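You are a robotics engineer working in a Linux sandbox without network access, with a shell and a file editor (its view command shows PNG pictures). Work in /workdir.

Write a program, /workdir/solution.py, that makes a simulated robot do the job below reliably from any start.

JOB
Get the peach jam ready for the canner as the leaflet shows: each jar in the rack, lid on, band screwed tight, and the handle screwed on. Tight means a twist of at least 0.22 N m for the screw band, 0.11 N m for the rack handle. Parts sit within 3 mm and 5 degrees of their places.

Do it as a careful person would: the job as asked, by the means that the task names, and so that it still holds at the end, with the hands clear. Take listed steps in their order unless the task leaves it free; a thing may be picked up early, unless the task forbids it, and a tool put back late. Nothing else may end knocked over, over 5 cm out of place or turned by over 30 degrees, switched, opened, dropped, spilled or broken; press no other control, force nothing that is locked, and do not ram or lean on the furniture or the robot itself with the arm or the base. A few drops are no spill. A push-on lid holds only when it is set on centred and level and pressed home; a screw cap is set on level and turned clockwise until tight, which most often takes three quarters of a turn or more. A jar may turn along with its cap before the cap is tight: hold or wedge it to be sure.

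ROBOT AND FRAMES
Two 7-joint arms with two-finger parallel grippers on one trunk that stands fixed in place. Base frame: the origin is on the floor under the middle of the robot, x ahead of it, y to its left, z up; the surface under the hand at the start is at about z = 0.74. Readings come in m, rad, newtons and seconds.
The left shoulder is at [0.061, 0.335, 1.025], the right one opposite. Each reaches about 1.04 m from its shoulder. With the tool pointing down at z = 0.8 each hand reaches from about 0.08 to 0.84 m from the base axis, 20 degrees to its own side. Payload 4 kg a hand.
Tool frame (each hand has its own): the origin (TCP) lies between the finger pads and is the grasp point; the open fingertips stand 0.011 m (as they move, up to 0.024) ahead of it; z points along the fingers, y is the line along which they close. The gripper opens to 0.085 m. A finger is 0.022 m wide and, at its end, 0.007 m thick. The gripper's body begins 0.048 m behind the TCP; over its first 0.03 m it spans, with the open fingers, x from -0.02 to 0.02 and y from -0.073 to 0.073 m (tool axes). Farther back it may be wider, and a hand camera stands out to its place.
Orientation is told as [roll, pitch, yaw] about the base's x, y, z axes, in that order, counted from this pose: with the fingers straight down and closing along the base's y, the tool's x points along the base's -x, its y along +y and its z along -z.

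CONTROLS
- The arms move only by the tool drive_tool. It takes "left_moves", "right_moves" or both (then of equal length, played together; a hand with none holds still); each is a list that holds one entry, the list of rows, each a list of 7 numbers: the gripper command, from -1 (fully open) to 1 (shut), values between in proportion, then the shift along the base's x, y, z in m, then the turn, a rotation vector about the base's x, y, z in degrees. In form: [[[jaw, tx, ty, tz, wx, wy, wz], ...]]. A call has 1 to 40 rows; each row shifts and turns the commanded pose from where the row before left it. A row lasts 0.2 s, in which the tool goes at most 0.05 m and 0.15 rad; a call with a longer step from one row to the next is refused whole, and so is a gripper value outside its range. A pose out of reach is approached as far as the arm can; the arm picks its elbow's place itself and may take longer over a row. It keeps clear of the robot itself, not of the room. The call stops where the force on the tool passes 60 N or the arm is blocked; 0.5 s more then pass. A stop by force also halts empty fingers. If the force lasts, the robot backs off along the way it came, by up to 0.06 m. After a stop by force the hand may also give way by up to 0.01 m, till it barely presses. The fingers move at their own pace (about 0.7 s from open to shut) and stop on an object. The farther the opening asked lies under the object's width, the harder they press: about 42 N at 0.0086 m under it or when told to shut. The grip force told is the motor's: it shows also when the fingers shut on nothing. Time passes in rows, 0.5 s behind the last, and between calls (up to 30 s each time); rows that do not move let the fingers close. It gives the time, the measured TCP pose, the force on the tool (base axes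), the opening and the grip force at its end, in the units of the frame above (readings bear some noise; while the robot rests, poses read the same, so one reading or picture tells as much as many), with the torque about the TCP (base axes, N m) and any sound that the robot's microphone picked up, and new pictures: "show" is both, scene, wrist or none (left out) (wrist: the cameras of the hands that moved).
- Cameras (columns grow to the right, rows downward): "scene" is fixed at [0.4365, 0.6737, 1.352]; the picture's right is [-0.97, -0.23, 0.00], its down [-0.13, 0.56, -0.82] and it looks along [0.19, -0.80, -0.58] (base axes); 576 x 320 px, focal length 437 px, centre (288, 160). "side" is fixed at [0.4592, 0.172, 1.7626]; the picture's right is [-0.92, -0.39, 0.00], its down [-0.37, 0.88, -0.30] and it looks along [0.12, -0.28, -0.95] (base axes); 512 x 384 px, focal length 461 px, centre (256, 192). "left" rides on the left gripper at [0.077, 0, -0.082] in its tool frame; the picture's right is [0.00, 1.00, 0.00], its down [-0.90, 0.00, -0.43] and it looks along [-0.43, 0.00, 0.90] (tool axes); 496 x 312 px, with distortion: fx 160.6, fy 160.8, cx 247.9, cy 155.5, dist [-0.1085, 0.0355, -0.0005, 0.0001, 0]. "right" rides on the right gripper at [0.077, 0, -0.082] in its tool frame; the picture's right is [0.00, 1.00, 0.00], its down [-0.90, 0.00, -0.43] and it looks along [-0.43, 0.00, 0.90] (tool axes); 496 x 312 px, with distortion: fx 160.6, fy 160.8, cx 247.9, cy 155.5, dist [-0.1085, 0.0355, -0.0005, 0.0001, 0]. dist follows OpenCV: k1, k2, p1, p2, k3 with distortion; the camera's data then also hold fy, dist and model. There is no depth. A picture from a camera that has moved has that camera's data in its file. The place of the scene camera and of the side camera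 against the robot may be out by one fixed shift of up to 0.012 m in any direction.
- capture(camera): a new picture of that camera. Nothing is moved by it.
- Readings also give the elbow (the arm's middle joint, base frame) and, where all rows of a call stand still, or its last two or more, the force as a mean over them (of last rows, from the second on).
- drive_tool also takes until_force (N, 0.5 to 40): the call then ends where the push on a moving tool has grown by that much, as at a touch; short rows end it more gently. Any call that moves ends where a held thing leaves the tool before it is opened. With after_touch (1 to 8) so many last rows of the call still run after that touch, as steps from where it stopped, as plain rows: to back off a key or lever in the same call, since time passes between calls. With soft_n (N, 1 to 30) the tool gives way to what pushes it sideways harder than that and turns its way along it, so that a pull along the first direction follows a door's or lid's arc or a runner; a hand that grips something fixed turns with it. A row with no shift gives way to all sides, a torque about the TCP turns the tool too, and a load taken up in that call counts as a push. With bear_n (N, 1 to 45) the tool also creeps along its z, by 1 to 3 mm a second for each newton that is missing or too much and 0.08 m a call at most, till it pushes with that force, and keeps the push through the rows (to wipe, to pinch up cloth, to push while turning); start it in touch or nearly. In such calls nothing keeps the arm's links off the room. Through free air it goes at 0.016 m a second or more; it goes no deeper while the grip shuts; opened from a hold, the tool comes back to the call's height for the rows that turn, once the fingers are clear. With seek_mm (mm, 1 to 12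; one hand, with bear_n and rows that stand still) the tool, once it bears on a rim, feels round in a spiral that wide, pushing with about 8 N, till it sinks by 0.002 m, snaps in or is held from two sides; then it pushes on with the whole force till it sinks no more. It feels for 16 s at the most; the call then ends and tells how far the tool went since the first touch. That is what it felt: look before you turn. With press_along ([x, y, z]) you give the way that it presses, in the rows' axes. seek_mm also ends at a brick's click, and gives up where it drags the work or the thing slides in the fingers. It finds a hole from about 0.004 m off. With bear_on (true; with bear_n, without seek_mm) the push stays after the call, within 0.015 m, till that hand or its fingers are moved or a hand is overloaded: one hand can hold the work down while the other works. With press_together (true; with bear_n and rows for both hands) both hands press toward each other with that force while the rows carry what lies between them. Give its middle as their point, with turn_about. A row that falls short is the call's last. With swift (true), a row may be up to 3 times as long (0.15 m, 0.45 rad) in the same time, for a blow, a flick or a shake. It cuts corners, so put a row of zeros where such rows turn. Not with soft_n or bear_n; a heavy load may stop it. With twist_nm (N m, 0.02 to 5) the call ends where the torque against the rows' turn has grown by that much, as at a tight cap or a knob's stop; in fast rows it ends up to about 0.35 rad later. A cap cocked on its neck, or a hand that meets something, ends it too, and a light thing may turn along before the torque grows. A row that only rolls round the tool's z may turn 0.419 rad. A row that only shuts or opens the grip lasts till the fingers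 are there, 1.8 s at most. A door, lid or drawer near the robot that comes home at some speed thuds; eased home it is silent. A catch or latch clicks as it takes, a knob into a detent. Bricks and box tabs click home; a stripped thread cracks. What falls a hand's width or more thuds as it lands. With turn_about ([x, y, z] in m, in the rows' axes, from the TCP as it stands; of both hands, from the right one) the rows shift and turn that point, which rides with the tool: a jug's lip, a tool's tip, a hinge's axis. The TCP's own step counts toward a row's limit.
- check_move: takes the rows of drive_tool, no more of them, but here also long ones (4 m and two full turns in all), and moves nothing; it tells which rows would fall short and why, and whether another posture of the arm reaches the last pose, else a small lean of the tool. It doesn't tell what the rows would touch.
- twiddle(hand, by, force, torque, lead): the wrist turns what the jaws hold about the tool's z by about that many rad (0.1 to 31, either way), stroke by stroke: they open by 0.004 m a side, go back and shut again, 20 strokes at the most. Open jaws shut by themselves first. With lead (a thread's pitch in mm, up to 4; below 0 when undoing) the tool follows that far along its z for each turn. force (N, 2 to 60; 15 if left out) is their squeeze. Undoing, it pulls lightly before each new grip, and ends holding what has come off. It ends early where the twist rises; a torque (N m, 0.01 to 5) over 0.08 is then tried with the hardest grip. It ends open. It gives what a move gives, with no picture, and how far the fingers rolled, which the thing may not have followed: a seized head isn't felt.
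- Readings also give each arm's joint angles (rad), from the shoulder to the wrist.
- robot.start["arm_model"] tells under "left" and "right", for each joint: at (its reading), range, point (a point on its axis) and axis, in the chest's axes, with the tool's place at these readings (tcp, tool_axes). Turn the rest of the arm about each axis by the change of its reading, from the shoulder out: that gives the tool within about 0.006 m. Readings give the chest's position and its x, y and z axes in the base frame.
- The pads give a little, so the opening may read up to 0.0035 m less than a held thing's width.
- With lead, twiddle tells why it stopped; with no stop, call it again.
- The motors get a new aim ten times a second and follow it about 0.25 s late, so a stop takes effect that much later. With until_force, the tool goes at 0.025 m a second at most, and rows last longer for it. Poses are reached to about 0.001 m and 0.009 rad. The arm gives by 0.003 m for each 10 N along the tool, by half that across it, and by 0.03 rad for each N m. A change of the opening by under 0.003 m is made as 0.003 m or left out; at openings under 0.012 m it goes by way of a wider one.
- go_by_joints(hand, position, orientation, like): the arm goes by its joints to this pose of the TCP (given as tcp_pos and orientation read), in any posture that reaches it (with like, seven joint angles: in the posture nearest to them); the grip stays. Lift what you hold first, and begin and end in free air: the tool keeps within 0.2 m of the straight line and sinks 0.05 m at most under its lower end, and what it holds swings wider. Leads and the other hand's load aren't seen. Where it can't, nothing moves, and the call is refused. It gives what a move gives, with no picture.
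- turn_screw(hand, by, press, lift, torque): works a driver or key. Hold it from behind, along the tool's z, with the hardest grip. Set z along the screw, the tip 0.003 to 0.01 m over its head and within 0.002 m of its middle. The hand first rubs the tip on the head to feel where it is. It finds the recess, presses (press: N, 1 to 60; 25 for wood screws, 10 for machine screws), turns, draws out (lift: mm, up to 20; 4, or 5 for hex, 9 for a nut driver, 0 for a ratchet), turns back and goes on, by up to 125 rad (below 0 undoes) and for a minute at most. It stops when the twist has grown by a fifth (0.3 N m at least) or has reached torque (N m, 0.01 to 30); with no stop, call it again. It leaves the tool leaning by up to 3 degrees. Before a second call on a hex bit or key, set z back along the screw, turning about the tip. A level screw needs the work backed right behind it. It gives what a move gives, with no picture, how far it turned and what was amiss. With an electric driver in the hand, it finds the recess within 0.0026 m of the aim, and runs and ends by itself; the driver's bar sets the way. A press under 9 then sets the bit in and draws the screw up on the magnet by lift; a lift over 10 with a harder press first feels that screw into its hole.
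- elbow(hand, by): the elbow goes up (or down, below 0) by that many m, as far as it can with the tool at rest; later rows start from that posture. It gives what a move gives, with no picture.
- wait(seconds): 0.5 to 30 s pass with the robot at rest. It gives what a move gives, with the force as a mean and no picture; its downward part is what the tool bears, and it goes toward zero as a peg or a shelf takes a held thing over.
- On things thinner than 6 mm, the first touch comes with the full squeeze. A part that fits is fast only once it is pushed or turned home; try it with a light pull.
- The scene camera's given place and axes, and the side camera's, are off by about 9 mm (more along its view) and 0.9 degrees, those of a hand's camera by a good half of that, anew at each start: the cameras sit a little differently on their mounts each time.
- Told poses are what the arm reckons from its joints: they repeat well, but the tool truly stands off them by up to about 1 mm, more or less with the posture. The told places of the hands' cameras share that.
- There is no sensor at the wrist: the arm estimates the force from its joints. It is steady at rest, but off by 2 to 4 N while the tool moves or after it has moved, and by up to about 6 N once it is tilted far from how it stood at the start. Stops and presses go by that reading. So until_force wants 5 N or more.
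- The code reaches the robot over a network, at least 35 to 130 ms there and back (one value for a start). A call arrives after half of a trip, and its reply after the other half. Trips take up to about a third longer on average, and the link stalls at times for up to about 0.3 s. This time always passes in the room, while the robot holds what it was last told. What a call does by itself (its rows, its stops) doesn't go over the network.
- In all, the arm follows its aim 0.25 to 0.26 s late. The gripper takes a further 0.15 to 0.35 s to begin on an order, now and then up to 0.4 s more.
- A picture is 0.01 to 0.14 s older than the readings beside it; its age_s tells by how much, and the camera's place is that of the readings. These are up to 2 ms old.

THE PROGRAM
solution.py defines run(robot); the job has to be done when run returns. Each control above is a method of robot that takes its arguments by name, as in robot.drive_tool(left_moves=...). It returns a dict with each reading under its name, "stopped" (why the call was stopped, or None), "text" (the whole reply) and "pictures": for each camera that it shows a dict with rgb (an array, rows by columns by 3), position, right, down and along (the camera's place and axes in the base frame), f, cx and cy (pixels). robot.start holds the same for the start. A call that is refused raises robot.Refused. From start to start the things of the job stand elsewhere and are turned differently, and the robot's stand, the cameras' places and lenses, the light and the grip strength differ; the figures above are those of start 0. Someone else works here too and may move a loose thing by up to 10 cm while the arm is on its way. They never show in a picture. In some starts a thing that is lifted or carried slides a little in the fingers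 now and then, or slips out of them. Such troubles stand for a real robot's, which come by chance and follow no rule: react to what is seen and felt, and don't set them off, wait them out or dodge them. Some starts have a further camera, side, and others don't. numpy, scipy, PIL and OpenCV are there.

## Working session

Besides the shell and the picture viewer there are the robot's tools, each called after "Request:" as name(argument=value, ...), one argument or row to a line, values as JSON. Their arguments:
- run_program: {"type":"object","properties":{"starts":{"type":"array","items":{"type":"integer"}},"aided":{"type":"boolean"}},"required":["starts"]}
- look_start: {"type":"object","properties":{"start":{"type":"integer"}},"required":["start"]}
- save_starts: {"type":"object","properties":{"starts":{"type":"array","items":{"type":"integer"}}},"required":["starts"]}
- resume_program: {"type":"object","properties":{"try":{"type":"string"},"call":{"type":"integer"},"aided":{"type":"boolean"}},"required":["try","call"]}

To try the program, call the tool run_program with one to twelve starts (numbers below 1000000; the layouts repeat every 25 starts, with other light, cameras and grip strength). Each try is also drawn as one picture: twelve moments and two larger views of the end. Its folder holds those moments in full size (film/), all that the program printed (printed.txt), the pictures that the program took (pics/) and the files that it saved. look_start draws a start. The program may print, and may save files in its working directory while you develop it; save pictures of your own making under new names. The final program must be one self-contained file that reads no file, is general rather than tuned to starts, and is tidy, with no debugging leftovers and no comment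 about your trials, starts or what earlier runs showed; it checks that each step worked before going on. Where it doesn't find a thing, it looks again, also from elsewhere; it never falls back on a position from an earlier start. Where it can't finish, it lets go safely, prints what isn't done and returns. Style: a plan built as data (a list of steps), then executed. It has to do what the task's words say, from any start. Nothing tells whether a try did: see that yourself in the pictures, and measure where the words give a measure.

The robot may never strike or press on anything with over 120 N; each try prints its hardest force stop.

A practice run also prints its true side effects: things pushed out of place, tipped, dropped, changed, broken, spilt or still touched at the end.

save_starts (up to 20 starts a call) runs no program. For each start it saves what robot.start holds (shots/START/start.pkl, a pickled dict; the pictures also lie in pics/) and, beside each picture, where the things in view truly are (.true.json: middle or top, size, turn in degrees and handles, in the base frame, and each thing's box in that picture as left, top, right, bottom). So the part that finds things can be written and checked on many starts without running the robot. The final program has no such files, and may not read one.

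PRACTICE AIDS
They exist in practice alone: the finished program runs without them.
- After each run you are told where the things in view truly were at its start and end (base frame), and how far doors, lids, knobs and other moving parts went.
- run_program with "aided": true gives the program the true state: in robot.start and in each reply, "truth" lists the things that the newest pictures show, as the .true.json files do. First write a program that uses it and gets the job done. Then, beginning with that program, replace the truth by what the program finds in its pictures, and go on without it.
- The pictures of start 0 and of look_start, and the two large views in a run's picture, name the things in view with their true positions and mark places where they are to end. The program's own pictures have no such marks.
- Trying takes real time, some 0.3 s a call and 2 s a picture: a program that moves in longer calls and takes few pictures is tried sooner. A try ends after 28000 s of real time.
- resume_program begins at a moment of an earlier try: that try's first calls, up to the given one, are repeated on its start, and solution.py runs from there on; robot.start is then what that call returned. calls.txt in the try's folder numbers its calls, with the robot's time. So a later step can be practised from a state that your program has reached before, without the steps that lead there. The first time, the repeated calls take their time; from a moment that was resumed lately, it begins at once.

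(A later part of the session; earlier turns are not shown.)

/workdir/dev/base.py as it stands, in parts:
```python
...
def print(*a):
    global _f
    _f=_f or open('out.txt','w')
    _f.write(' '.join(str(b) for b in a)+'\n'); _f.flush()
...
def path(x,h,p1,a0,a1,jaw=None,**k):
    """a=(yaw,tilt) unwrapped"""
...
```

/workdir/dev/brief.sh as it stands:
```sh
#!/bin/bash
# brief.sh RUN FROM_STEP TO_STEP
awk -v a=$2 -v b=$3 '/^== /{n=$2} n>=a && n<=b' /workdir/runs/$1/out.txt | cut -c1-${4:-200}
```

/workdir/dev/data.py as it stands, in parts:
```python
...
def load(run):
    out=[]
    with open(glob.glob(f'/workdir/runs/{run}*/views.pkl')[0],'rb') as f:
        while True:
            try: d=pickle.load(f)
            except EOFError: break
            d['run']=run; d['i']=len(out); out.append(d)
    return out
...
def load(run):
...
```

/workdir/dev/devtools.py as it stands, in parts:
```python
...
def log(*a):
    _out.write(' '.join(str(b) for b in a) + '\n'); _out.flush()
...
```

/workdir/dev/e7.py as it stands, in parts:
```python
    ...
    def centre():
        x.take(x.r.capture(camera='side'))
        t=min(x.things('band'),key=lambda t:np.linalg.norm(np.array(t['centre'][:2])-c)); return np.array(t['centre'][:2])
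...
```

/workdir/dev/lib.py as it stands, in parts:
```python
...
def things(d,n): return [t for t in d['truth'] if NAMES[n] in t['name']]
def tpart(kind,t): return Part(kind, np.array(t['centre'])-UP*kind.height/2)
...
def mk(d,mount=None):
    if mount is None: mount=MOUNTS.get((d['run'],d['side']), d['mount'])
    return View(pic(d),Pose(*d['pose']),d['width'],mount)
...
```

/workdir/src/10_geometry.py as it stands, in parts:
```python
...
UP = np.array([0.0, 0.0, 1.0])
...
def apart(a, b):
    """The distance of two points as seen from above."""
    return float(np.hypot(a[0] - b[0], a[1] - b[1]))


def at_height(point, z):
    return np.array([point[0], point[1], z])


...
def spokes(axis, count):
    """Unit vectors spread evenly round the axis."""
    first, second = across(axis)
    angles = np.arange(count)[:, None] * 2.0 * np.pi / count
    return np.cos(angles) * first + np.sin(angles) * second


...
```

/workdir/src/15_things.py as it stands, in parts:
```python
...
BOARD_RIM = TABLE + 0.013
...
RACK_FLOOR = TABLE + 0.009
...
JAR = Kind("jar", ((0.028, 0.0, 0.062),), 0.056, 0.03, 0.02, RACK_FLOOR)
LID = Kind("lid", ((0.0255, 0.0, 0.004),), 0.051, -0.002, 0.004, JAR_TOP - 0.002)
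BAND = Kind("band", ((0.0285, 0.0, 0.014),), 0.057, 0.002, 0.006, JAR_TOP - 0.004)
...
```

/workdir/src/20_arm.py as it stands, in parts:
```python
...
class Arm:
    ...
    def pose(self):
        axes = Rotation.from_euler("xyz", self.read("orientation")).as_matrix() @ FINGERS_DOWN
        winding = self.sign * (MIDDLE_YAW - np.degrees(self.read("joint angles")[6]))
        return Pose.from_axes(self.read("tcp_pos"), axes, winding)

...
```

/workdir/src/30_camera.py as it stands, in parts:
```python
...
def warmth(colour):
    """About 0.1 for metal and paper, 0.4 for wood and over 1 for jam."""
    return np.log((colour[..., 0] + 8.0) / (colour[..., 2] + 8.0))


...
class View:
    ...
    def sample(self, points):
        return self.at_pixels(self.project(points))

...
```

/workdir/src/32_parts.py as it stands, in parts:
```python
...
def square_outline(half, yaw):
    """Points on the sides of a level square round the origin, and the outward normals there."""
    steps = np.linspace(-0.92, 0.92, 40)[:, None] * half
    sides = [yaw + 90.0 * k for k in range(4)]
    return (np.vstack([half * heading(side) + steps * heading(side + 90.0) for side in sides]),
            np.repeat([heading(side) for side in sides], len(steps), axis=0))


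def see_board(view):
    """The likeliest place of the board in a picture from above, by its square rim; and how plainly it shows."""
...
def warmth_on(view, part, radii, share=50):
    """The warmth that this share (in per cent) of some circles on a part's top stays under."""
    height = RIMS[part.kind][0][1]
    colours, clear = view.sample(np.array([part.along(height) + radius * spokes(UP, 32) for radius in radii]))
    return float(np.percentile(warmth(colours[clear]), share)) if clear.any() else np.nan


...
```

```bash
cd /workdir && echo ---5; dev/brief.sh 027_start5 15 15 230 | head -12; dev/brief.sh 027_start5 21 25 250 | head -60
```

```text
---5
== 15 set the far left band on its jar call 223 t 320.7 cpu 54
     measure pick #59 band 0.91 shift [-0.9 -0.6 0.0] err [0.1 -0.3 0.0] lean 0/0
     measure_freely pick #60 band 0.08 NONE, prior err [-28.9 65.7 0.0] lean 0/0
TROUBLE call 229 the band is not between the fingers [('fill', 1609), ('pick', 1520)]
     right t 330.1 [ 0.4488 -0.4757  0.7611] [-220.2   -0.     0. ] F [1.3 3.2 0.1] T [-0.59  0.45  0.01] w 0.0716 0.0 j [ 0.   0.8  0.6  2.  -0.7  0.6  0.3]
     measure review #62 jar 0.70 NONE, prior err [-0.4 0.3 0.0] lean 0/0
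     measure review #62 lid 0.81 shift [0.8 0.0 0.0] err [-0.1 -0.1 -0.0] lean 0/0
     measure review #62 band 0.42 NONE, prior err [-1.9 247.9 59.0] lean 0/0
     measure review #63 jar 0.64 NONE, prior err [-0.4 0.3 0.0] lean 0/0
     measure review #63 lid 0.61 shift [0.7 0.2 0.0] err [-0.3 0.1 -0.0] lean 0/0
     measure review #63 band 0.42 NONE, prior err [-1.9 247.9 59.0] lean 0/0
     review ['jar', 'lid'] []
== 21 set the near right band on its jar call 406 t 658.0 cpu 75
     measure pick #90 band 0.83 shift [-0.0 -0.4 0.0] err [0.4 -0.9 0.0] lean 0/0
     measure_freely pick #91 band 0.80 shift [0.1 -0.1 0.0] err [0.5 -1.0 0.0] lean 0/0
     take right [643.5 -223.0 748.0] [-230.   -9.   -0.] w 0.0568
     rack #92 shift [1.7 1.6] -1.0 err [0.4 -0.3]
     measure see_seat #92 lid 0.70 shift [-0.4 0.3 0.0] err [-0.2 0.2 -0.0] lean 0/0
     exact line_up right [0.5 -0.0 0.1]0.2 [-0.7 0.5 -0.2]0.4 [-0.4 -0.9 -0.1]0.1 [0.7 0.1 -0.1]0.1 j [ 0.8  0.8  0.4  1.4 -0.1  1.  -1.3]
     measure_freely line_up #93 band 0.78 shift [-0.4 -0.0 0.0] err [0.2 -0.8 -0.1] lean 0/0
     feel lower short [4.4] right [-230.   -9.   -0.] F [ 1.7  1.2 -0.1] w 0.0572
     measure lower #94 band 0.59 shift [-1.5 2.2 0.0] err [-2.7 0.3 -5.0] lean 0/3
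     lower True short [3.2] F [-0.5  0.3  8.1]
     measure set_down #95 band 0.43 NONE, prior err [-1.2 -0.8 1.0] lean 0/14
     measure set_down #96 band 0.66 shift [1.6 0.8 0.0] err [0.4 -0.0 1.0] lean 0/14
== 22 screw the near right band down call 434 t 688.9 cpu 78
     plan_strokes right (0.0, -60.0, -280.0)
     measure see_band #97 band 0.58 shift [-0.4 -0.2 0.0] err [0.0 -0.3 1.0] lean 0/14
     measure see_band #97 band 0.55 shift [1.6 0.1 0.0] err [2.0 0.0 -6.0] lean 0/14
     see_band z 0.821
     exact run_down right [-0.0 -0.6 0.3]0.1 [0.2 -0.6 0.2]0.1 [-0.2 1.1 -1.0]0.1 [0.6 -0.2 0.4]0.3 j [ 0.3  0.9 -0.5  1.3  0.4  1.   1.3]
     measure see_band #98 band 0.62 shift [-0.7 -5.0 0.0] err [-0.7 -5.3 7.0] lean 0/0
     measure see_band #98 band 0.78 shift [-0.3 -0.3 0.0] err [-0.3 -0.6 -0.0] lean 0/0
     see_band z 0.814
== 23 lay the handle ready call 460 t 753.1 cpu 79
     locate_handle see_handle #99 handle  shift [-2.2 1.8 -0.0] err [-1.2 -1.1 -0.2] lean 91/91
     take right [652.6 -376.5 757.9] [-72.   0.  -1.] w 0.0159
   ! 470 stopped in row 12 (right hand): the held thing left the tool; the commanded pose is now the measured one
TROUBLE call 470 the handle has slipped from the right hand [('ready_handle', 1916), ('lay_handle_down', 1898), ('travel', 1294), ('check_load', 539)]
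     right t 773.5 [ 0.6563 -0.3575  0.8191] [-150.3   -0.1    0.8] F [ 1.5  1.6 -0.7] T [-0.26  0.39  0.05] w 0.0 27.1 j [-0.2  0.9 -0.3  1.2  0.3  1.   0.4]
     rack #100 shift [-1.0 1.3] -0.0 err [-1.6 1.1]
     survey board [ 0.5669 -0.3004  0.753 ] leaflet True missing [0, 0, 0, 0] h[597.4 -284.7]
     locate_handle see_handle #105 handle  shift [2.3 1.5 0.1] err [2.2 -1.1 0.3] lean 87/87
     exact reach_round right [0.6 1.4 0.5]0.3 [-0.6 -0.8 0.6]0.4 [0.5 -0.1 -0.9]0.3 [-0.4 0.4 0.2]0.2 j [-0.4  1.1 -0.9  1.3  0.9  1.2  1.7]
     take right [599.7 -283.2 758.0] [-47.   3.   0.] w 0.0068
     feel lay_handle_down short [0.2] right [-160.    3.    0.] F [-0.2  1.2 -0.3] w 0.0068
     locate_handle see_handle #106 handle  shift [2.7 1.2 0.2] err [1.6 -0.8 0.3] lean 87/87
== 24 tighten the far right band call 501 t 830.1 cpu 91
     plan_tightening right [-246.   44.    0.] [302.  30.   0.]
     twist False [ 0.03  0.2   0.35  0.35  0.28  0.39  0.21  0.41 -0.13] [0.01 0.2  0.35 0.4  0.43 0.45 0.43 0.47 0.15] fN 30.3 128.0 rel 204.0 rack -91.0
     exact tighten left [0.6 -1.8 -1.6]0.3 [-0.5 -0.2 -1.6]0.2 [1.0 -0.2 0.8]0.3 [-0.1 -0.1 0.2]0.3 j [ 0.6  0.9  0.2  1.4 -0.8  0.5 -1.9]
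     twist True [-0.01  0.12  0.16  0.19  0.23  0.22  0.4   0.36] [0.06 0.37 0.39 0.45 0.49 0.49 0.67 0.58] fN 33.1 127.0 rel 203.0 rack -91.0
== 25 tighten the near right band call 541 t 885.3 cpu 91
     plan_tightening right [-264.   44.    0.] [284.  30.   0.]
     twist False [-0.01 -0.03 -0.04 -0.03 -0.02 -0.03 -0.03 -0.02 -0.03] [0.   0.   0.   0.   0.03 0.   0.   0.   0.  ] fN 34.1 -130.0 rel 81.0 rack -91.0
     twist False [-0.01 -0.01  0.    0.01 -0.02 -0.03 -0.   -0.   -0.02] [0. 0. 0. 0. 0. 0. 0. 0. 0.] fN 33.4 -130.0 rel 66.0 rack -91.0
     twist False [0.05 0.03 0.01 0.04 0.04 0.04 0.04 0.03 0.03] [0.   0.   0.   0.05 0.   0.   0.05 0.   0.  ] fN 33.3 -130.0 rel 49.0 rack -91.0
     twist False [-0.    0.01  0.01  0.01  0.    0.02  0.    0.01  0.03] [0. 0. 0. 0. 0. 0. 0. 0. 0.] fN 32.9 -130.0 rel 34.0 rack -91.0
     twist False [-0.01  0.    0.   -0.   -0.01  0.01 -0.    0.01  0.01] [0. 0. 0. 0. 0. 0. 0. 0. 0.] fN 33.7 -130.0 rel 18.0 rack -91.0
     twist False [0.04 0.03 0.01 0.04 0.   0.03 0.02 0.03 0.  ] [0. 0. 0. 0. 0. 0. 0. 0. 0.] fN 33.2 -130.0 rel 2.0 rack -91.0
     exact tighten left [0.7 0.9 0.1]0.2 [-0.4 -1.8 0.8]0.2 [0.4 0.6 -1.2]0.3 [-0.7 -0.5 0.3]0.5 j [ 0.5  0.8  0.   1.6 -0.8  0.6 -1.6]
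TROUBLE call 642 the band does not get tight [('tighten', 1741)]
     left t 1008.0 [ 0.5523 -0.0213  0.8682] [283.9  29.5   0.2] F [-1.4  0.8  0.5] T [-0.02  0.01  0.06] w 0.066 0.0 j [ 0.5  0.7  0.1  1.6 -0.8  0.7 -1.6]
     right t 1008.0 [ 0.5678 -0.1123  0.8321] [-263.9   44.     0.1] F [ 2.4  2.7 -1.8] T [-0.21  0.15  0.3 ] w 0.066 0.0 j [-0.2  0.9 -0.3  1.5 -0.6  0.9 -1. ]
     rack #107 shift [1.2 0.6] 0.4 err [-1.4 1.7]
     survey board [ 0.5666 -0.3     0.753 ] leaflet True missing [0, 0, 0, 0] h[632.2 -339.4]
     plan_tightening right [-264.   44.    0.] [284.  30.   0.]
     exact reach_round right [-0.1 -0.5 -0.1]0.3 [-0.2 -0.6 0.1]0.2 [0.1 1.1 0.0]0.4 [0.1 -1.0 0.0]0.2 j [-0.2  1.  -0.4  1.5 -0.6  0.8 -1.1]
     twist False [0.03 0.04 0.05 0.05 0.05 0.07 0.07 0.06 0.07] [0.   0.02 0.02 0.07 0.07 0.07 0.07 0.07 0.07] fN 33.4 -130.0 rel 346.0 rack -91.0
     twist False [-0.04 -0.04 -0.05 -0.04 -0.05 -0.05 -0.04 -0.04 -0.04] [0.   0.07 0.07 0.07 0.   0.07 0.   0.   0.  ] fN 33.5 -130.0 rel 330.0 rack -91.0
     twist False [ 0.    0.02 -0.01  0.03 -0.02 -0.01  0.02 -0.01  0.02] [0. 0. 0. 0. 0. 0. 0. 0. 0.] fN 33.4 -130.0 rel 315.0 rack -91.0
     twist False [-0.03  0.   -0.01 -0.02 -0.   -0.01  0.03  0.04  0.02] [0.   0.07 0.07 0.07 0.07 0.07 0.02 0.09 0.02] fN 33.8 -130.0 rel 299.0 rack -91.0
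```

```bash
cd /workdir && dev/brief.sh 027_start5 25 25 400 | grep twist | sed 's/\] \[.*\] fN/] fN/' | tail -22 | cut -c1-150; echo; for r in 4 6 8 9 14 16 17 20 21; do echo "start $r"; dev/brief.sh 027_start$r 24 27 400 | grep -E 'twist' | sed -E 's/\[.*\] fN//' | awk '{printf "%s:%s ", $2, $6}'; echo; done
```

```text
     twist False [ 0.    0.02 -0.01  0.03 -0.02 -0.01  0.02 -0.01  0.02] fN 33.4 -130.0 rel 315.0 rack -91.0
     twist False [-0.03  0.   -0.01 -0.02 -0.   -0.01  0.03  0.04  0.02] fN 33.8 -130.0 rel 299.0 rack -91.0
     twist False [-0.01  0.    0.01 -0.02 -0.03 -0.05 -0.04  0.03  0.01] fN 33.9 -130.0 rel 283.0 rack -91.0
     twist False [-0.03 -0.    0.01  0.   -0.01  0.01 -0.    0.01  0.01] fN 33.8 -130.0 rel 267.0 rack -91.0
     twist False [ 0.02  0.    0.    0.03  0.01 -0.01 -0.01  0.    0.04] fN 33.5 -130.0 rel 251.0 rack -91.0
     twist False [-0.01 -0.   -0.01 -0.01  0.03 -0.01  0.   -0.01  0.02] fN 33.3 -130.0 rel 235.0 rack -91.0
     twist False [-0.01  0.01 -0.    0.01  0.01  0.    0.01  0.01  0.01] fN 33.5 -130.0 rel 219.0 rack -91.0
     twist False [ 0.02  0.03 -0.02  0.03 -0.01 -0.   -0.02 -0.02  0.02] fN 33.0 -130.0 rel 204.0 rack -91.0
     twist False [-0.    0.02  0.03  0.02  0.01  0.02  0.01  0.03  0.02] fN 33.5 -130.0 rel 188.0 rack -91.0
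     twist False [ 0.    0.01 -0.01  0.02  0.    0.02 -0.01  0.02  0.02] fN 33.6 -130.0 rel 173.0 rack -91.0
     twist False [ 0.   -0.01  0.05  0.01  0.01  0.01  0.03 -0.01 -0.02] fN 33.8 -130.0 rel 156.0 rack -91.0
     twist False [-0.04 -0.05  0.   -0.   -0.01 -0.02 -0.02 -0.02 -0.01] fN 33.8 -130.0 rel 141.0 rack -91.0
     twist False [-0.01  0.01 -0.01  0.01  0.   -0.01 -0.01 -0.01  0.  ] fN 33.1 -130.0 rel 124.0 rack -91.0
     twist False [ 0.02  0.03  0.01 -0.02 -0.07 -0.08 -0.06 -0.11 -0.07] fN 33.0 -130.0 rel 108.0 rack -91.0
     twist False [0.11 0.11 0.13 0.11 0.14 0.13 0.15 0.12 0.12] fN 33.1 -130.0 rel 90.0 rack -91.0
     twist False [-0.04 -0.06 -0.03  0.01 -0.    0.    0.03  0.02 -0.  ] fN 33.7 -130.0 rel 75.0 rack -91.0
     twist False [-0.03  0.01  0.02  0.08  0.09  0.06  0.06  0.07  0.06] fN 33.1 -131.0 rel 60.0 rack -91.0
     twist False [-0.11 -0.08 -0.11 -0.11 -0.1  -0.04 -0.03 -0.09 -0.09] fN 33.5 -131.0 rel 44.0 rack -91.0
     twist False [-0.01  0.   -0.01 -0.01 -0.   -0.01  0.02  0.01  0.01] fN 33.4 -130.0 rel 27.0 rack -91.0
     twist False [0.1  0.07 0.13 0.1  0.1  0.11 0.12 0.11 0.12] fN 33.0 -130.0 rel 11.0 rack -91.0
     twist False [ 0.01  0.01  0.01 -0.05 -0.03 -0.07 -0.08 -0.05 -0.09] fN 33.8 -130.0 rel 355.0 rack -91.0
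     twist False [-0.   -0.01 -0.01 -0.02  0.   -0.02 -0.01  0.    0.01] fN 33.6 -130.0 rel 338.0 rack -91.0

start 4
True:176.0 True:17.0 True:179.0 True:200.0 
start 6
True:263.0 True:177.0 True:190.0 True:12.0 
start 8
True:173.0 True:62.0 False:176.0 False:175.0 True:175.0 True:89.0 
start 9
True:205.0 True:166.0 True:165.0 True:152.0 
start 14
True:175.0 True:107.0 True:174.0 True:351.0 
start 16
True:214.0 True:104.0 True:175.0 True:183.0 
start 17
True:215.0 True:161.0 True:176.0 True:194.0 
start 20
True:205.0 True:9.0 True:175.0 True:51.0 
start 21
False:195.0 True:196.0 True:70.0 True:173.0 True:142.0 
```

```bash
cd /workdir && for r in 4 5 6 8 9 14 16 17 20 21; do echo "start $r"; grep -E 'lower (True|False)' runs/027_start$r/out.txt | awk '{printf "%s %s  ", $2, $4}'; echo;  grep -E 'measure set_down.*band' runs/027_start$r/out.txt | awk '{printf "%s %s %s| ", $5, $(NF-2), $NF}'; echo; done
```

```text
start 4
True [-0.9]  True [-0.7]  True [-0.3]  True [-0.9]  
0.80 1.0] 0/0| 0.84 1.0] 0/0| 0.78 1.0] 0/0| 0.76 1.0] 0/0| 
start 5
True [-0.9]  True [-0.6]  True [-2.7]  True [3.2]  
0.87 1.0] 0/0| 0.85 1.0] 0/0| 0.81 1.0] 0/0| 0.43 1.0] 0/14| 0.66 1.0] 0/14| 
start 6
True [0.5]  False [6.4]  True [-0.9]  True [-0.9]  True [-0.7]  
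0.75 1.0] 0/0| 0.83 1.0] 0/0| 0.79 1.0] 0/0| 0.79 1.0] 0/0| 
start 8
True [0.6]  True [-0.5]  True [-0.5]  True [-0.7]  
0.70 1.0] 0/0| 0.67 1.0] 0/0| 0.73 1.0] 0/0| 0.73 1.0] 0/0| 
start 9
True [-0.3]  True [-0.8]  True [-0.8]  True [-0.9]  
0.83 1.0] 0/0| 0.84 1.0] 0/0| 0.78 1.0] 0/0| 0.74 1.0] 0/0| 
start 14
True [-0.8]  True [-1.4]  True [-0.6]  True [-0.7]  
0.73 1.0] 0/0| 0.86 1.0] 0/0| 0.77 1.0] 0/0| 0.82 1.0] 0/0| 
start 16
True [-0.6]  True [-0.8]  True [-0.7]  True [-0.9]  
0.77 1.0] 0/0| 0.86 1.0] 0/0| 0.81 1.0] 0/0| 0.82 1.0] 0/0| 
start 17
True [-0.8]  True [-0.8]  True [-0.3]  True [-3.1]  
0.83 1.0] 0/0| 0.74 1.0] 0/0| 0.80 1.0] 0/0| 0.75 1.0] 0/0| 
start 20
True [-0.9]  True [-0.4]  True [-0.5]  True [-1.3]  
0.85 1.0] 0/0| 0.82 1.0] 0/0| 0.79 1.0] 0/0| 0.73 1.0] 0/0| 
start 21
True [-0.8]  True [-0.7]  False [-2.2]  False [6.3]  False [3.1]  True [-0.9]  True [-1.0]  
0.80 1.0] 0/0| 0.85 1.0] 0/0| 0.87 1.0] 0/0| 0.89 1.0] 0/0| 
```

```bash
cd /workdir/dev && cat lib.py data.py sheet.py | head -120; cat > t23.py <<'EOF'
from lib import *
D=load('027_start12')
for i in (59,67):
    d=D[i]; v=mk(d,d['mount']); p=min((tpart(BAND,t) for t in things(d,'band')),key=lambda p:apart(p.foot,v.pose.point))
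    print(i,[round(warmth_on(v,p,r,s),2) for r,s in (((0.004,0.01,0.015),50),((0.023,0.0245),80),((0.023,0.0245),50),((0.035,0.04),50))])
D=load('027_start11')
for d in D[:30]:
    if 'survey' in d['tag'] and d['side']=='right':
        v=mk(d,d['mount']); b,pl=see_board(v); t=things(d,'board')
        print(d['i'],b.centre.round(3),round(b.yaw,1),round(pl,2),t and t[0]['centre'],d['mount'].round(4))
EOF
python3 t23.py
```

```text
import glob, time
from data import *
for _f in sorted(glob.glob('/workdir/src/[1-3]*.py')): exec(compile(open(_f).read(), _f, 'exec'))
def log(*a): print(*a)
KINDS={k.name:k for k in (JAR,LID,BAND,HANDLE)}
NAMES = {'jar': 'jam jar', 'lid': 'flat canning lid', 'band': 'screw band','handle':'rack handle','rack':'canning rack','board':'board'}
def things(d,n): return [t for t in d['truth'] if NAMES[n] in t['name']]
def tpart(kind,t): return Part(kind, np.array(t['centre'])-UP*kind.height/2)
try: MOUNTS=pickle.load(open('/workdir/dev/mounts.pkl','rb'))
except Exception: MOUNTS={}
def held(d): return d['load'] and Part(KINDS[d['load'][0]],d['load'][1].copy(),d['load'][2].copy())
def mk(d,mount=None):
    if mount is None: mount=MOUNTS.get((d['run'],d['side']), d['mount'])
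    return View(pic(d),Pose(*d['pose']),d['width'],mount)
def overlay(v,parts,centre=None,half=45,k=4,colors=((0,255,0),(255,0,0),(0,128,255),(255,0,255))):
    c=v.project(parts[0].top if centre is None else centre).round().astype(int)
    im=cv2.warpAffine(v.rgb,np.array([[k,0,-(c[0]-half)*k],[0,k,-(c[1]-half)*k]],float),(2*half*k,)*2,flags=cv2.INTER_CUBIC).clip(0,255).astype(np.uint8)
    for p,col in zip(parts,colors):
        for u in v.project(rim_outline(v,p,rims_shown(v,p))[0] if p.kind in RIMS else p.points()): cv2.circle(im,tuple(((u-c+half)*k).round().astype(int).tolist()),1,col,-1)
    return im
import pickle, glob, numpy as np, cv2, os
np.set_printoptions(precision=4, suppress=True, linewidth=200)
def load(run):
    out=[]
    with open(glob.glob(f'/workdir/runs/{run}*/views.pkl')[0],'rb') as f:
        while True:
            try: d=pickle.load(f)
            except EOFError: break
            d['run']=run; d['i']=len(out); out.append(d)
    return out
def pic(d): return {**d['pic'],'rgb':cv2.imdecode(d['pic']['rgb'],1)}
def save(name,ims,cols=3):
    h=max(i.shape[0] for i in ims);w=max(i.shape[1] for i in ims)
    rows=(len(ims)+cols-1)//cols
    M=np.zeros((rows*h,cols*w,3),np.uint8)
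    for k,i in enumerate(ims):
        if i.ndim==2: i=np.dstack([i]*3)
        M[(k//cols)*h:(k//cols)*h+i.shape[0],(k%cols)*w:(k%cols)*w+i.shape[1]]=np.clip(i,0,255)
    cv2.imwrite('/workdir/v/'+name+'.png',M[...,::-1])
RUNS=['022_start10','023_start1/','023_start2/','023_start7','023_start13','023_start20','023_start22']
RUNS=[r.rstrip('/') for r in RUNS]
def load(run):
    out=[]
    with open(f'/workdir/runs/{run}/views.pkl','rb') as f:
        while True:
            try: d=pickle.load(f)
            except EOFError: break
            d['run']=run; d['i']=len(out); out.append(d)
    return out
from data import *
import sys
ims=[]
for spec in sys.argv[1:]:
    r,ids=spec.split(':'); D=load(r)
    for i in ids.split(','):
        d=D[int(i)]; im=pic(d)['rgb'][40:280,118:378]; im=cv2.resize(im,None,fx=1.5,fy=1.5,interpolation=cv2.INTER_CUBIC)
        cv2.putText(im,f"{r[4:]} #{i} {d['tag'].split('<')[0]}",(4,14),0,0.5,(0,255,0),1); ims.append(im)
save('a',ims,3)
59 [0.94, 1.26, 1.0, 0.76]
67 [0.93, 1.2, 1.06, 0.77]
9 [ 0.659 -0.108  0.753] 0.1 0.0 [0.665, -0.1, 0.753] [0. 0. 0. 0. 0. 0.]
10 [0.978 0.01  0.753] -0.8 0.0 [0.665, -0.1, 0.753] [0. 0. 0. 0. 0. 0.]
11 [ 0.664 -0.113  0.753] -0.1 0.0 [0.665, -0.1, 0.753] [0. 0. 0. 0. 0. 0.]
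14 [ 0.659 -0.102  0.753] -0.0 0.0 [0.665, -0.1, 0.753] [0. 0. 0. 0. 0. 0.]
25 [ 0.664 -0.102  0.753] 0.1 0.0 [0.665, -0.1, 0.753] [-0.0024 -0.0043 -0.0099 -0.0094 -0.0036 -0.0022]
26 [ 0.665 -0.101  0.753] -0.1 0.0 [0.665, -0.1, 0.753] [-0.0024 -0.0043 -0.0099 -0.0094 -0.0036 -0.0022]
```

```bash
cd /workdir/dev && cat > t24.py <<'EOF'
from lib import *
runs=[os.path.basename(r) for r in sorted(glob.glob('/workdir/runs/02[47]_*'))]
def w(v,pts):
    c,cl=v.sample(pts[None] if pts.ndim==2 else pts); 
    return warmth(c[cl]) if cl.any() else np.array([np.nan])
for r in runs:
    D=load(r)
    for side in ('left','right'):
        rack=[];table=[];board=[];jam=[];lid=[];bl=[]
        for d in D:
            if d['side']!=side: continue
            if 'calibrate' in d['tag'] and things(d,'rack'):
                v=mk(d,d['mount']); t=things(d,'rack')[0]; c=at_height(np.array(t['centre']),RACK_FLOOR)
                rack.append(np.median(w(v,np.vstack([c+q*spokes(UP,60) for q in (0.015,0.034,0.054,0.074)]))))
            if 'survey' in d['tag'] and np.abs(d['mount']).sum()>0 and len(table)<3:
                v=mk(d,d['mount']); table.append(np.median(warmth(v.rgb[v.clear>0.5])))
                for t in things(d,'board'):
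                    x=w(v,at_height(np.array(t['centre']),BOARD_RIM)+square_outline(0.11,t['yaw'])[0]); board.append(np.percentile(x,[20,50]))
                for t in things(d,'jar'): jam.append(warmth_on(v,tpart(JAR,t),(0.004,0.01,0.015)))
                for t in things(d,'lid'): lid.append(warmth_on(v,tpart(LID,t),(0.004,0.01,0.015)))
        f=lambda a:np.round(np.nanmedian(a,axis=0),2) if len(a) else None
        print(r,side[0],'rack',np.round(rack,2)[:5],'table',f(table),'board',f(board),'jam',f(jam),'lid',f(lid))
EOF
python3 t24.py 2>/dev/null
```

```text
024_start0 l rack [0.08 0.03 0.11 0.16 0.08] table 0.51 board [0.36 0.41] jam 1.3 lid -0.03
024_start0 r rack [0.12 0.11 0.16 0.13 0.05] table 0.46 board [0.39 0.47] jam 1.34 lid 0.16
024_start1 l rack [0.06 0.01 0.09 0.14 0.05] table 0.48 board [0.27 0.3 ] jam 1.11 lid 0.03
024_start1 r rack [0.12 0.13 0.17 0.13 0.07] table 0.48 board [0.33 0.42] jam nan lid 0.18
024_start13 l rack [0.06 0.04 0.09 0.14 0.07] table 0.48 board [0.33 0.36] jam 1.29 lid 0.02
024_start13 r rack [0.08 0.08 0.12 0.09 0.05] table 0.42 board [0.35 0.44] jam 0.57 lid 0.12
024_start2 l rack [0.09 0.04 0.11 0.17 0.1 ] table 0.53 board [0.31 0.37] jam 1.39 lid 0.01
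024_start2 r rack [0.1  0.1  0.13 0.12 0.06] table 0.47 board [0.35 0.45] jam nan lid 0.17
024_start22 l rack [0.16 0.09 0.18 0.25 0.15] table 0.58 board [0.34 0.39] jam 1.32 lid 0.04
024_start22 r rack [0.12 0.12 0.16 0.17 0.09] table 0.48 board [0.32 0.42] jam nan lid 0.18
024_start3 l rack [ 0.02 -0.01  0.06  0.11  0.03] table 0.47 board None jam 1.15 lid -0.01
024_start3 r rack [0.05 0.05 0.11 0.06 0.02] table 0.43 board [0.27 0.38] jam nan lid 0.14
027_start11 l rack [-0.07 -0.08 -0.08 -0.06 -0.07] table 0.31 board None jam 1.27 lid -0.04
027_start11 r rack [-0.06 -0.05 -0.07 -0.06 -0.05] table 0.27 board [0.24 0.29] jam nan lid -0.05
027_start12 l rack [ 0.06 -0.    0.07  0.1   0.08] table 0.49 board [0.19 0.24] jam 1.26 lid -0.02
027_start12 r rack [0.17 0.15 0.21 0.17 0.1 ] table 0.5 board [0.38 0.46] jam 0.73 lid 0.17
027_start14 l rack [0.04 0.02 0.05 0.1  0.05] table 0.45 board [0.26 0.3 ] jam 1.4 lid -0.01
027_start14 r rack [0.05 0.04 0.08 0.08 0.03] table 0.39 board [0.3  0.39] jam nan lid 0.09
027_start16 l rack [0.09 0.06 0.11 0.16 0.09] table 0.51 board [0.35 0.4 ] jam 1.38 lid 0.06
027_start16 r rack [0.04 0.05 0.08 0.07 0.02] table 0.41 board [0.28 0.41] jam nan lid 0.1
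027_start17 l rack [ 0.02 -0.02  0.04  0.08  0.02] table 0.43 board [nan nan] jam 1.25 lid -0.03
027_start17 r rack [0.07 0.07 0.11 0.08 0.03] table 0.44 board [0.39 0.43] jam 1.15 lid 0.11
027_start20 l rack [0.07 0.05 0.05 0.09 0.  ] table 0.5 board [0.3  0.34] jam 1.25 lid 0.01
027_start20 r rack [0.11 0.11 0.16 0.12 0.07] table 0.49 board [0.38 0.44] jam 0.53 lid 0.15
027_start21 l rack [0.13 0.09 0.16 0.21 0.14] table 0.55 board [0.37 0.44] jam 1.19 lid 0.1
027_start21 r rack [0.09 0.09 0.14 0.1  0.06] table 0.48 board [0.31 0.39] jam nan lid 0.14
027_start4 l rack [0.06 0.01 0.09 0.13 0.07] table 0.51 board [0.3  0.33] jam 1.24 lid 0.01
027_start4 r rack [0.16 0.18 0.2  0.16 0.11] table 0.54 board [0.41 0.49] jam nan lid 0.21
027_start5 l rack [0.14 0.1  0.17 0.22 0.15] table 0.56 board [0.41 0.47] jam 1.33 lid 0.13
027_start5 r rack [0.03 0.05 0.09 0.04 0.  ] table 0.45 board [0.28 0.37] jam 0.88 lid 0.06
027_start6 l rack [-0.02 -0.04  0.01  0.08 -0.01] table 0.4 board [0.18 0.25] jam 1.15 lid -0.01
027_start6 r rack [0.04 0.05 0.07 0.04 0.01] table 0.41 board [0.27 0.37] jam nan lid 0.06
027_start8 l rack [0.19 0.18 0.18 0.26 0.19] table 0.62 board [0.41 0.5 ] jam 1.55 lid 0.05
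027_start8 r rack [0.09 0.08 0.12 0.09 0.06] table 0.44 board [0.33 0.41] jam nan lid 0.16
027_start9 l rack [0.14 0.08 0.17 0.22 0.14] table 0.58 board [0.44 0.47] jam 1.44 lid 0.08
027_start9 r rack [0.05 0.06 0.09 0.09 0.02] table 0.43 board [0.35 0.42] jam nan lid 0.1
```

```bash
cd /workdir && python3 - <<'EOF'
import pickle,glob,numpy as np,os
def warmth(c): return np.log((c[...,0]+8.)/(c[...,2]+8.))
for s in sorted(glob.glob('shots/*'),key=lambda p:int(os.path.basename(p))):
    d=pickle.load(open(s+'/start.pkl','rb'))
    out=[]
    for c in ('left','right'):
        im=d['pictures'][c]['rgb'].astype(float)[20:150,100:400]
        m=np.median(im.reshape(-1,3),axis=0)
        out.append('%s %.2f g%.2f'%(m.astype(int),np.median(warmth(im)),np.log(m[1]/np.sqrt(m[0]*m[2]))))
    print(os.path.basename(s),*out,sep=' | ')
EOF
cd dev && python3 sheet.py 027_start11:25,57,60 027_start12:59 027_start5:94,95,96,97,98
```

```text
0 | [62 49 36] 0.48 g0.04 | [65 51 38] 0.50 g0.03
1 | [130  99  80] 0.46 g-0.03 | [132  99  79] 0.52 g-0.03
2 | [91 72 57] 0.48 g-0.00 | [85 65 51] 0.49 g-0.01
3 | [144 112  93] 0.41 g-0.03 | [161 125  97] 0.46 g0.00
4 | [119  89  71] 0.47 g-0.03 | [106  78  55] 0.58 g0.02
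5 | [99 71 52] 0.59 g-0.01 | [143 110  86] 0.44 g-0.01
6 | [68 57 47] 0.35 g0.01 | [85 69 56] 0.41 g0.00
7 | [81 64 47] 0.49 g0.04 | [83 59 43] 0.54 g-0.01
8 | [85 62 45] 0.59 g0.00 | [95 72 55] 0.47 g-0.00
9 | [80 59 44] 0.55 g-0.01 | [70 55 44] 0.43 g-0.01
10 | [72 60 51] 0.33 g-0.01 | [69 53 42] 0.46 g-0.02
11 | [72 64 57] 0.25 g-0.00 | [65 57 50] 0.28 g-0.00
12 | [104  77  61] 0.51 g-0.03 | [100  78  58] 0.54 g0.02
13 | [87 69 55] 0.42 g-0.00 | [76 59 48] 0.46 g-0.02
14 | [79 64 52] 0.40 g-0.00 | [71 56 46] 0.43 g-0.02
15 | [139 107  85] 0.49 g-0.02 | [97 77 62] 0.41 g-0.01
16 | [106  81  64] 0.47 g-0.02 | [88 73 59] 0.44 g0.01
17 | [70 58 43] 0.41 g0.06 | [67 53 41] 0.46 g0.01
18 | [87 68 53] 0.49 g0.00 | [76 59 46] 0.49 g-0.00
19 | [69 58 49] 0.32 g-0.00 | [88 73 63] 0.35 g-0.02
20 | [97 76 59] 0.46 g0.00 | [87 66 51] 0.54 g-0.01
21 | [160 116  91] 0.51 g-0.04 | [126  93  72] 0.50 g-0.02
22 | [98 77 57] 0.54 g0.03 | [79 61 46] 0.53 g0.01
23 | [71 58 46] 0.45 g0.01 | [74 58 46] 0.49 g-0.01
24 | [91 76 62] 0.35 g0.01 | [84 71 58] 0.41 g0.02
25 | [88 68 50] 0.54 g0.02 | [72 57 41] 0.50 g0.05
26 | [77 62 51] 0.47 g-0.01 | [89 76 63] 0.40 g0.01
50 | [91 76 63] 0.40 g0.00 | [62 47 37] 0.48 g-0.02
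51 | [70 54 39] 0.55 g0.03 | [83 64 47] 0.58 g0.02
```

View /workdir/v/a.png

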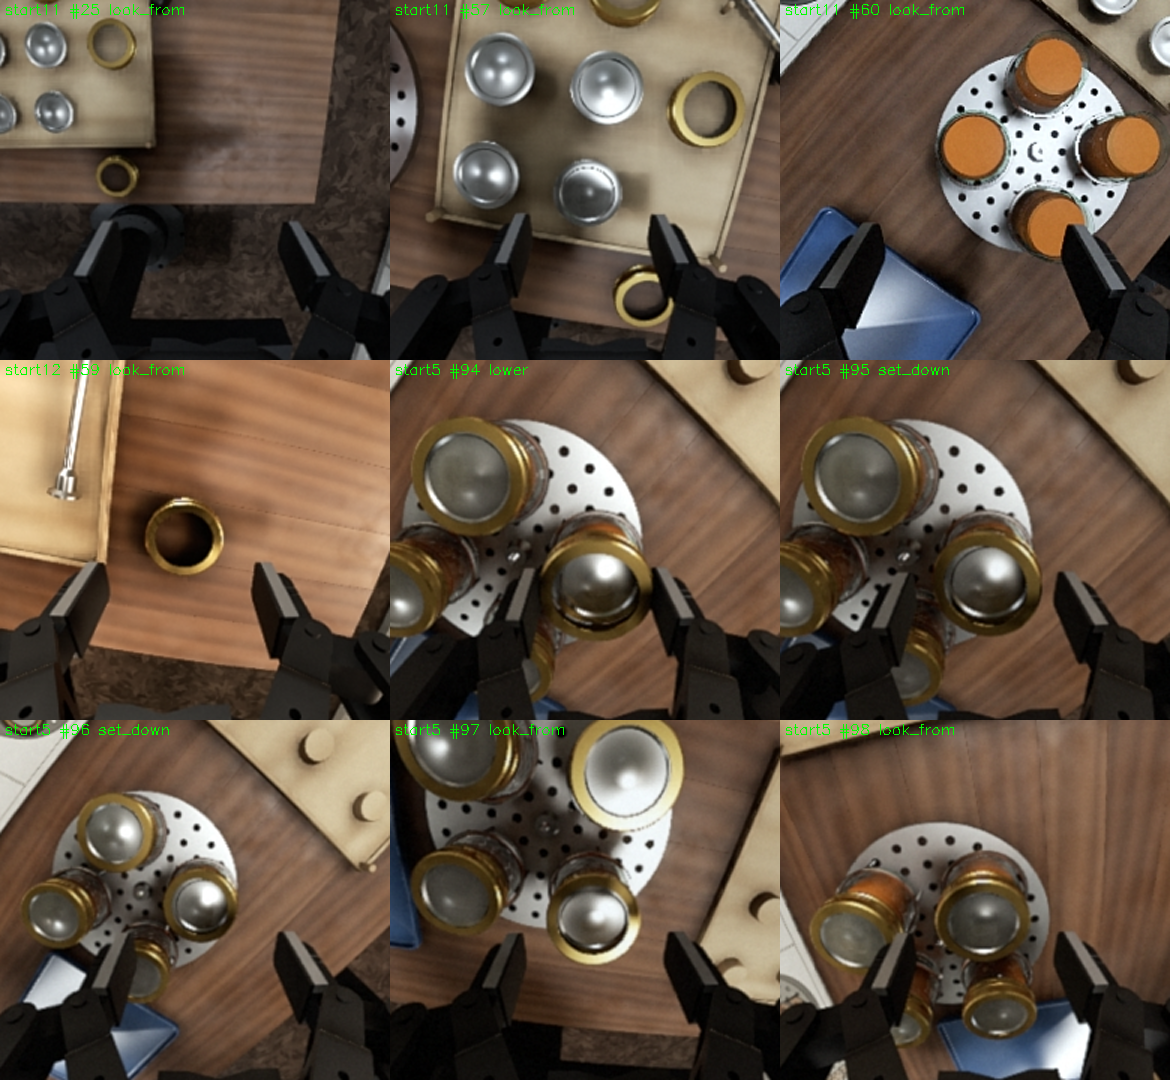

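```bash
cd /workdir && echo ---21; dev/brief.sh 027_start21 11 11 200 | grep -v review| head -24; dev/brief.sh 027_start21 19 19 200 | grep -v review| head -30
```

```text
---21
== 11 set the far left lid in its place call 145 t 246.0 cpu 51
     measure pick #45 lid 0.74 shift [-0.3 4.1 0.0] err [-11.2 -1.9 -21.0] lean 0/0
     feel reach_round short [3.3] right [-170.   -0.    0.] F [-1.   1.8  1.1] w 0.0653
TROUBLE call 153 the fingers met something on their way round the lid [('fill', 1609), ('pick', 1517), ('reach_round', 1451)]
     right t 261.3 [ 0.4761 -0.1739  0.7655] [-170.1   -0.     0. ] F [-1.   1.8  1.1] T [-0.19 -0.23 -0.01] w 0.0653 0.1 j [ 0.7  0.8  0.5  1.9 -0.5  0.6  0.3]
     survey board [0.7622 0.7138 0.753 ] leaflet True missing [0, 0, 0, 0] h[702.6 -57.7] b[720.5 -350.4] b[642.3 -174.0] b[641.2 -250.3] b[441.2 -431.3] l[476.4 -177.8] l[564.0 -246.1] l[558.6 -187.0
     measure pick #63 lid 0.71 shift [-0.3 3.8 0.0] err [-10.9 -2.0 -21.0] lean 0/0
     feel reach_round short [3.3] right [-170.    0.    0.] F [-1.3  0.8 -0.7] w 0.0653
TROUBLE call 203 the fingers met something on their way round the lid [('fill', 1609), ('pick', 1517), ('reach_round', 1451)]
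     right t 359.7 [ 0.4757 -0.1732  0.7655] [-170.4    0.2    0. ] F [-1.3  0.8 -0.7] T [-0.14 -0.25 -0.1 ] w 0.0653 0.6 j [ 0.6  0.7  0.3  1.9 -0.4  0.6  0.1]
     survey board [ 0.5661 -0.25    0.753 ] leaflet True missing [0, 0, 0, 0] h[703.3 -57.5] b[720.6 -350.5] b[643.3 -250.0] l[565.0 -172.0] b[643.1 -172.3] l[565.7 -250.3] b[441.8 -430.9] l[487.3 -17
     measure pick #73 lid 0.56 shift [0.5 -0.4 0.0] err [0.3 0.3 0.0] lean 0/0
     measure_freely pick #74 lid 0.77 shift [-0.3 -0.5 0.0] err [0.0 -0.2 0.0] lean 0/0
     take right [487.0 -250.2 761.0] [-170.   -0.    0.] w 0.0499
     measure see_seat #75 jar 0.92 shift [0.6 0.4 0.0] err [0.1 -0.3 0.0] lean 0/0
     measure_freely line_up #76 lid 0.89 shift [-1.2 -0.2 0.0] err [0.2 -0.8 0.9] lean 0/0
     feel lower short [0.4] right [-170.   -0.   -0.] F [-2.1  1.4  6.1] w 0.0499
     measure set_down #77 lid 0.64 shift [-0.1 -0.3 0.0] err [-0.0 -0.5 -0.0] lean 0/0
== 19 set the near left band on its jar call 413 t 677.3 cpu 103
     measure pick #108 band 0.82 shift [-0.6 -0.7 0.0] err [-0.6 -0.6 0.0] lean 0/0
     measure_freely pick #109 band 0.84 shift [0.1 0.4 0.0] err [-0.5 -0.3 0.0] lean 0/0
     take right [642.5 -250.3 748.0] [-330.   -0.   -0.] w 0.0569
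     measure see_seat #110 lid 0.72 shift [0.6 0.8 0.0] err [0.3 0.2 -0.0] lean 0/0
     measure_freely line_up #111 band 0.79 shift [-0.1 -0.1 0.0] err [0.2 -0.6 -0.2] lean 0/0
     feel lower short [-2.0] right [-300.   -0.    0.] F [1.5 1.4 0.5] w 0.0569
     measure lower #112 band 0.31 NONE, prior err [-0.7 -1.8 2.0] lean 0/12
     lower False short [-2.2] F [-0.4  0.6  7.4]
     measure_freely line_up #113 band 0.81 shift [-1.5 -2.7 2.4] err [0.1 -1.2 0.0] lean 1/2
     measure_freely line_up #114 band 0.84 shift [-0.1 0.0 0.0] err [-0.3 -1.4 0.5] lean 0/1
     exact line_up right [0.6 -1.0 -0.2]0.2 [-0.4 -0.1 -0.4]0.4 [0.2 0.8 0.7]0.3 [0.1 -0.4 -0.6]0.2 j [ 0.9  1.   0.5  1.  -0.4  1.3 -2.5]
     feel lower short [6.4] right [-300.   -1.   -0.] F [-1.6  0.8  0.4] w 0.0564
     measure lower #115 band 0.35 NONE, prior err [-1.7 -1.8 -6.0] lean 0/0
     lower False short [6.3] F [-1.5  1.2  7.9]
     exact line_up right [-0.9 -0.6 -5.4]0.3 [0.8 0.1 -0.6]0.3 [-0.6 -0.3 0.9]0.2 [0.0 0.8 -0.6]0.4 j [ 0.9  1.   0.5  1.  -0.4  1.3 -2.5]
     measure_freely line_up #116 band 0.79 shift [0.1 -0.0 0.0] err [-0.6 -1.1 0.4] lean 0/1
     feel lower short [5.2] right [-300.   -1.    0.] F [-0.7  1.6 -0.5] w 0.0564
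     measure lower #117 band 0.30 NONE, prior err [-0.7 -1.8 -3.0] lean 0/10
     lower False short [3.1] F [0.1 2.7 5.6]
TROUBLE call 462 the band does not go down into its place [('fill', 1609), ('set_down', 1577)]
     right t 726.0 [0.5596 0.0632 0.8288] [-299.7   -0.9    0.3] F [0.1 2.7 5.6] T [-0.33  0.03 -0.09] w 0.0564 21.4 j [ 0.9  1.   0.5  1.  -0.4  1.2 -2.5]
     feel put_back short [1.6] right [-330.   -0.    0.] F [-1.8  2.5 -0.2] w 0.0564
     survey board [ 0.5661 -0.25    0.753 ] leaflet True missing [0, 0, 0, 0] h[702.9 -58.1] b[720.3 -350.4] b[639.8 -252.7]
     measure pick #125 band 0.84 shift [-0.0 -0.2 0.0] err [-0.2 0.0 0.0] lean 0/0
     measure_freely pick #126 band 0.89 shift [0.4 -0.2 0.0] err [0.2 -0.2 0.0] lean 0/0
     take right [640.2 -253.2 748.0] [-180.   -0.    0.] w 0.0569
     measure see_seat #127 lid 0.75 shift [0.1 -0.4 0.0] err [0.2 -0.3 -0.0] lean 0/0
     measure_freely line_up #128 band 0.93 shift [-0.2 -0.1 0.0] err [0.8 0.1 -0.5] lean 0/0
     exact line_up right [-0.0 0.5 -1.4]0.0 [1.0 -0.9 1.5]0.1 [-0.1 1.0 -0.4]0.0 [-0.5 -0.2 -0.4]0.1 j [ 0.7  0.9  0.   1.  -0.   1.2 -0.7]
```

```bash
cd /workdir && echo ---8; dev/brief.sh 027_start8 17 17 220 | grep -v 'measure review'| head -30; dev/brief.sh 027_start8 19 19 220 | grep -v 'measure review'| head -14; echo ---17;  dev/brief.sh 027_start17 8 8 200 | head -24
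```

```text
---8
== 17 set the far right band on its jar call 291 t 450.0 cpu 59
     measure pick #71 band 0.82 shift [0.9 0.7 0.0] err [1.9 1.7 0.0] lean 0/0
     feel reach_round short [8.5] right [-150.   -9.   -0.] F [0.2 0.6 3.6] w 0.0712
TROUBLE call 299 the fingers met something on their way round the band [('fill', 1609), ('pick', 1517), ('reach_round', 1451)]
     right t 467.2 [ 0.693  -0.1493  0.7789] [-150.1   -9.3   -0.4] F [0.2 0.6 3.6] T [-0.24  0.33  0.18] w 0.0712 0.4 j [ 0.3  1.   0.2  1.2 -0.3  0.8  0.4]
     review ['jar', 'lid'] []
     survey board [ 0.6141 -0.1506  0.753 ] leaflet True missing [0, 0, 0, 0] b[691.9 -71.1] b[781.2 -257.6] b[665.0 -138.1] h[595.8 -298.7]
     measure pick #79 band 0.73 shift [1.4 1.5 0.0] err [1.4 1.4 0.0] lean 0/0
     measure_freely pick #80 band 0.73 shift [0.3 0.2 0.0] err [1.7 1.7 0.0] lean 0/0
TROUBLE call 327 the band has slipped from the right hand [('fill', 1609), ('pick', 1522), ('take', 1467), ('check_load', 539)]
     right t 514.5 [ 0.6633 -0.1384  0.8053] [-160.   -9.    0.] F [0.4 0.6 2.2] T [-0.07  0.24 -0.02] w 0.0572 0.3 j [ 0.4  0.9  0.2  1.3 -0.2  0.8  0.2]
     feel put_back short [0.3] right [-160.   -9.    0.] F [0.4 1.2 4.7] w 0.0572
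     review ['jar', 'lid'] []
     survey board [ 0.6143 -0.1511  0.753 ] leaflet True missing [0, 0, 0, 0] b[692.8 -70.7] b[664.7 -139.1] b[781.4 -257.1] h[596.1 -294.5]
     measure pick #90 band 0.81 shift [1.9 1.8 0.0] err [1.7 1.7 0.0] lean 0/0
     measure_freely pick #91 band 0.75 shift [0.3 0.5 0.0] err [1.9 2.2 0.0] lean 0/0
     take right [666.9 -136.8 748.0] [-160.   -9.    0.] w 0.0572
     rack #92 shift [0.4 0.9] 0.4 err [0.1 1.7]
     measure see_seat #92 lid 0.62 shift [0.3 0.5 0.0] err [1.2 2.6 -0.0] lean 0/0
     measure_freely line_up #93 band 0.76 shift [-0.2 0.3 0.0] err [1.6 2.2 0.2] lean 0/0
     feel lower short [-0.5] right [-160.   -9.    0.] F [2.2 1.1 2.3] w 0.0572
     lower True short [-0.5] F [1.4 0.9 7.3]
     measure set_down #94 band 0.67 shift [0.4 0.4 0.0] err [1.6 2.0 1.0] lean 0/0
== 19 set the near left band on its jar call 401 t 662.9 cpu 85
     measure pick #97 band 0.77 shift [0.1 0.5 0.0] err [1.4 1.3 0.0] lean 0/0
     measure_freely pick #98 band 0.71 shift [0.4 0.7 0.0] err [1.8 2.0 0.0] lean 0/0
TROUBLE call 410 the band has slipped from the right hand [('fill', 1609), ('pick', 1522), ('take', 1467), ('check_load', 539)]
     right t 680.8 [ 0.6897 -0.0748  0.8059] [-140.2  -17.1    0.4] F [-1.7  0.4  0.3] T [-0.04 -0.2   0.1 ] w 0.0568 0.0 j [ 0.3  0.9 -0.   1.3 -0.1  0.7  0.5]
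     feel put_back short [-0.1] right [-140.  -17.    0.] F [0.2 1.4 2.6] w 0.0568
     review ['jar', 'lid'] []
     survey board [ 0.6144 -0.1514  0.753 ] leaflet True missing [0, 0, 0, 0] b[693.6 -70.4] h[595.7 -298.9] b[781.2 -257.6]
     measure pick #106 band 0.75 shift [1.4 -0.0 0.0] err [1.0 1.6 0.0] lean 0/0
     exact reach_round right [-0.3 -0.6 -2.1]0.2 [0.3 0.4 0.3]0.4 [-0.8 -0.0 -1.0]0.5 [0.4 -1.1 0.3]0.4 j [ 0.2  1.  -0.2  1.2 -0.   0.7  0.6]
     measure_freely pick #107 band 0.77 shift [0.2 0.6 0.0] err [1.3 2.2 0.0] lean 0/0
     take right [695.3 -69.8 748.0] [-130.  -17.    0.] w 0.0568
     rack #108 shift [0.2 1.3] 0.3 err [0.4 1.9]
     measure see_seat #108 lid 0.69 shift [0.5 0.7 0.0] err [0.6 1.9 -0.0] lean 0/0
---17
== 8 set the far right jar in its place call 71 t 131.5 cpu 25
     measure pick #22 jar 0.75 shift [0.1 0.4 0.0] err [-0.3 -0.7 0.0] lean 0/0
     measure_freely pick #23 jar 0.51 shift [0.9 0.6 0.0] err [0.6 -0.1 0.0] lean 0/0
     take left [609.6 151.9 744.0] [170. -17.   0.] w 0.0552
     measure_freely line_up #25 jar 0.77 shift [4.4 -4.7 1.8] err [3.7 -5.1 7.6] lean 1/0
     measure_freely line_up #26 jar 0.64 shift [-1.2 1.5 -0.9] err [3.3 -4.4 7.0] lean 2/1
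     feel lower short [6.8] left [130. -17.  -0.] F [ 1.4 -1.8 -0.8] w 0.0547
     measure set_down #27 jar 0.26 NONE, prior err [3.5 -4.0 0.0] lean 0/0
     measure set_down #28 jar 0.36 NONE, prior err [3.5 -4.0 0.0] lean 0/0
TROUBLE call 98 the jar does not sit in its place [('fill', 1609), ('set_down', 1583)]
     left t 161.8 [ 0.7142 -0.0664  0.8688] [130.1 -17.4  -0. ] F [ 0.3 -1.  -1.4] T [0.08 0.12 0.17] w 0.0704 0.0 j [ 0.5  1.1 -0.   0.7 -0.1  1.1  0.4]
     rack #29 shift [-3.1 2.6] -0.3 err [0.2 -1.7]
     measure review #30 jar 0.84 shift [0.1 1.2 0.0] err [0.3 -0.5 0.0] lean 0/0
     measure review #31 jar 0.79 shift [0.7 1.5 0.0] err [0.9 -0.2 0.0] lean 0/0
     review ['jar'] []
     survey board [ 0.693  -0.3147  0.753 ] leaflet True missing [0, 0, 0, 0] j[700.3 150.7] b[695.5 -392.5] j[700.8 241.8] l[617.2 -316.8] b[617.0 -393.3] l[693.0 -237.1] l[693.7 -315.1] l[616.0 -236
```

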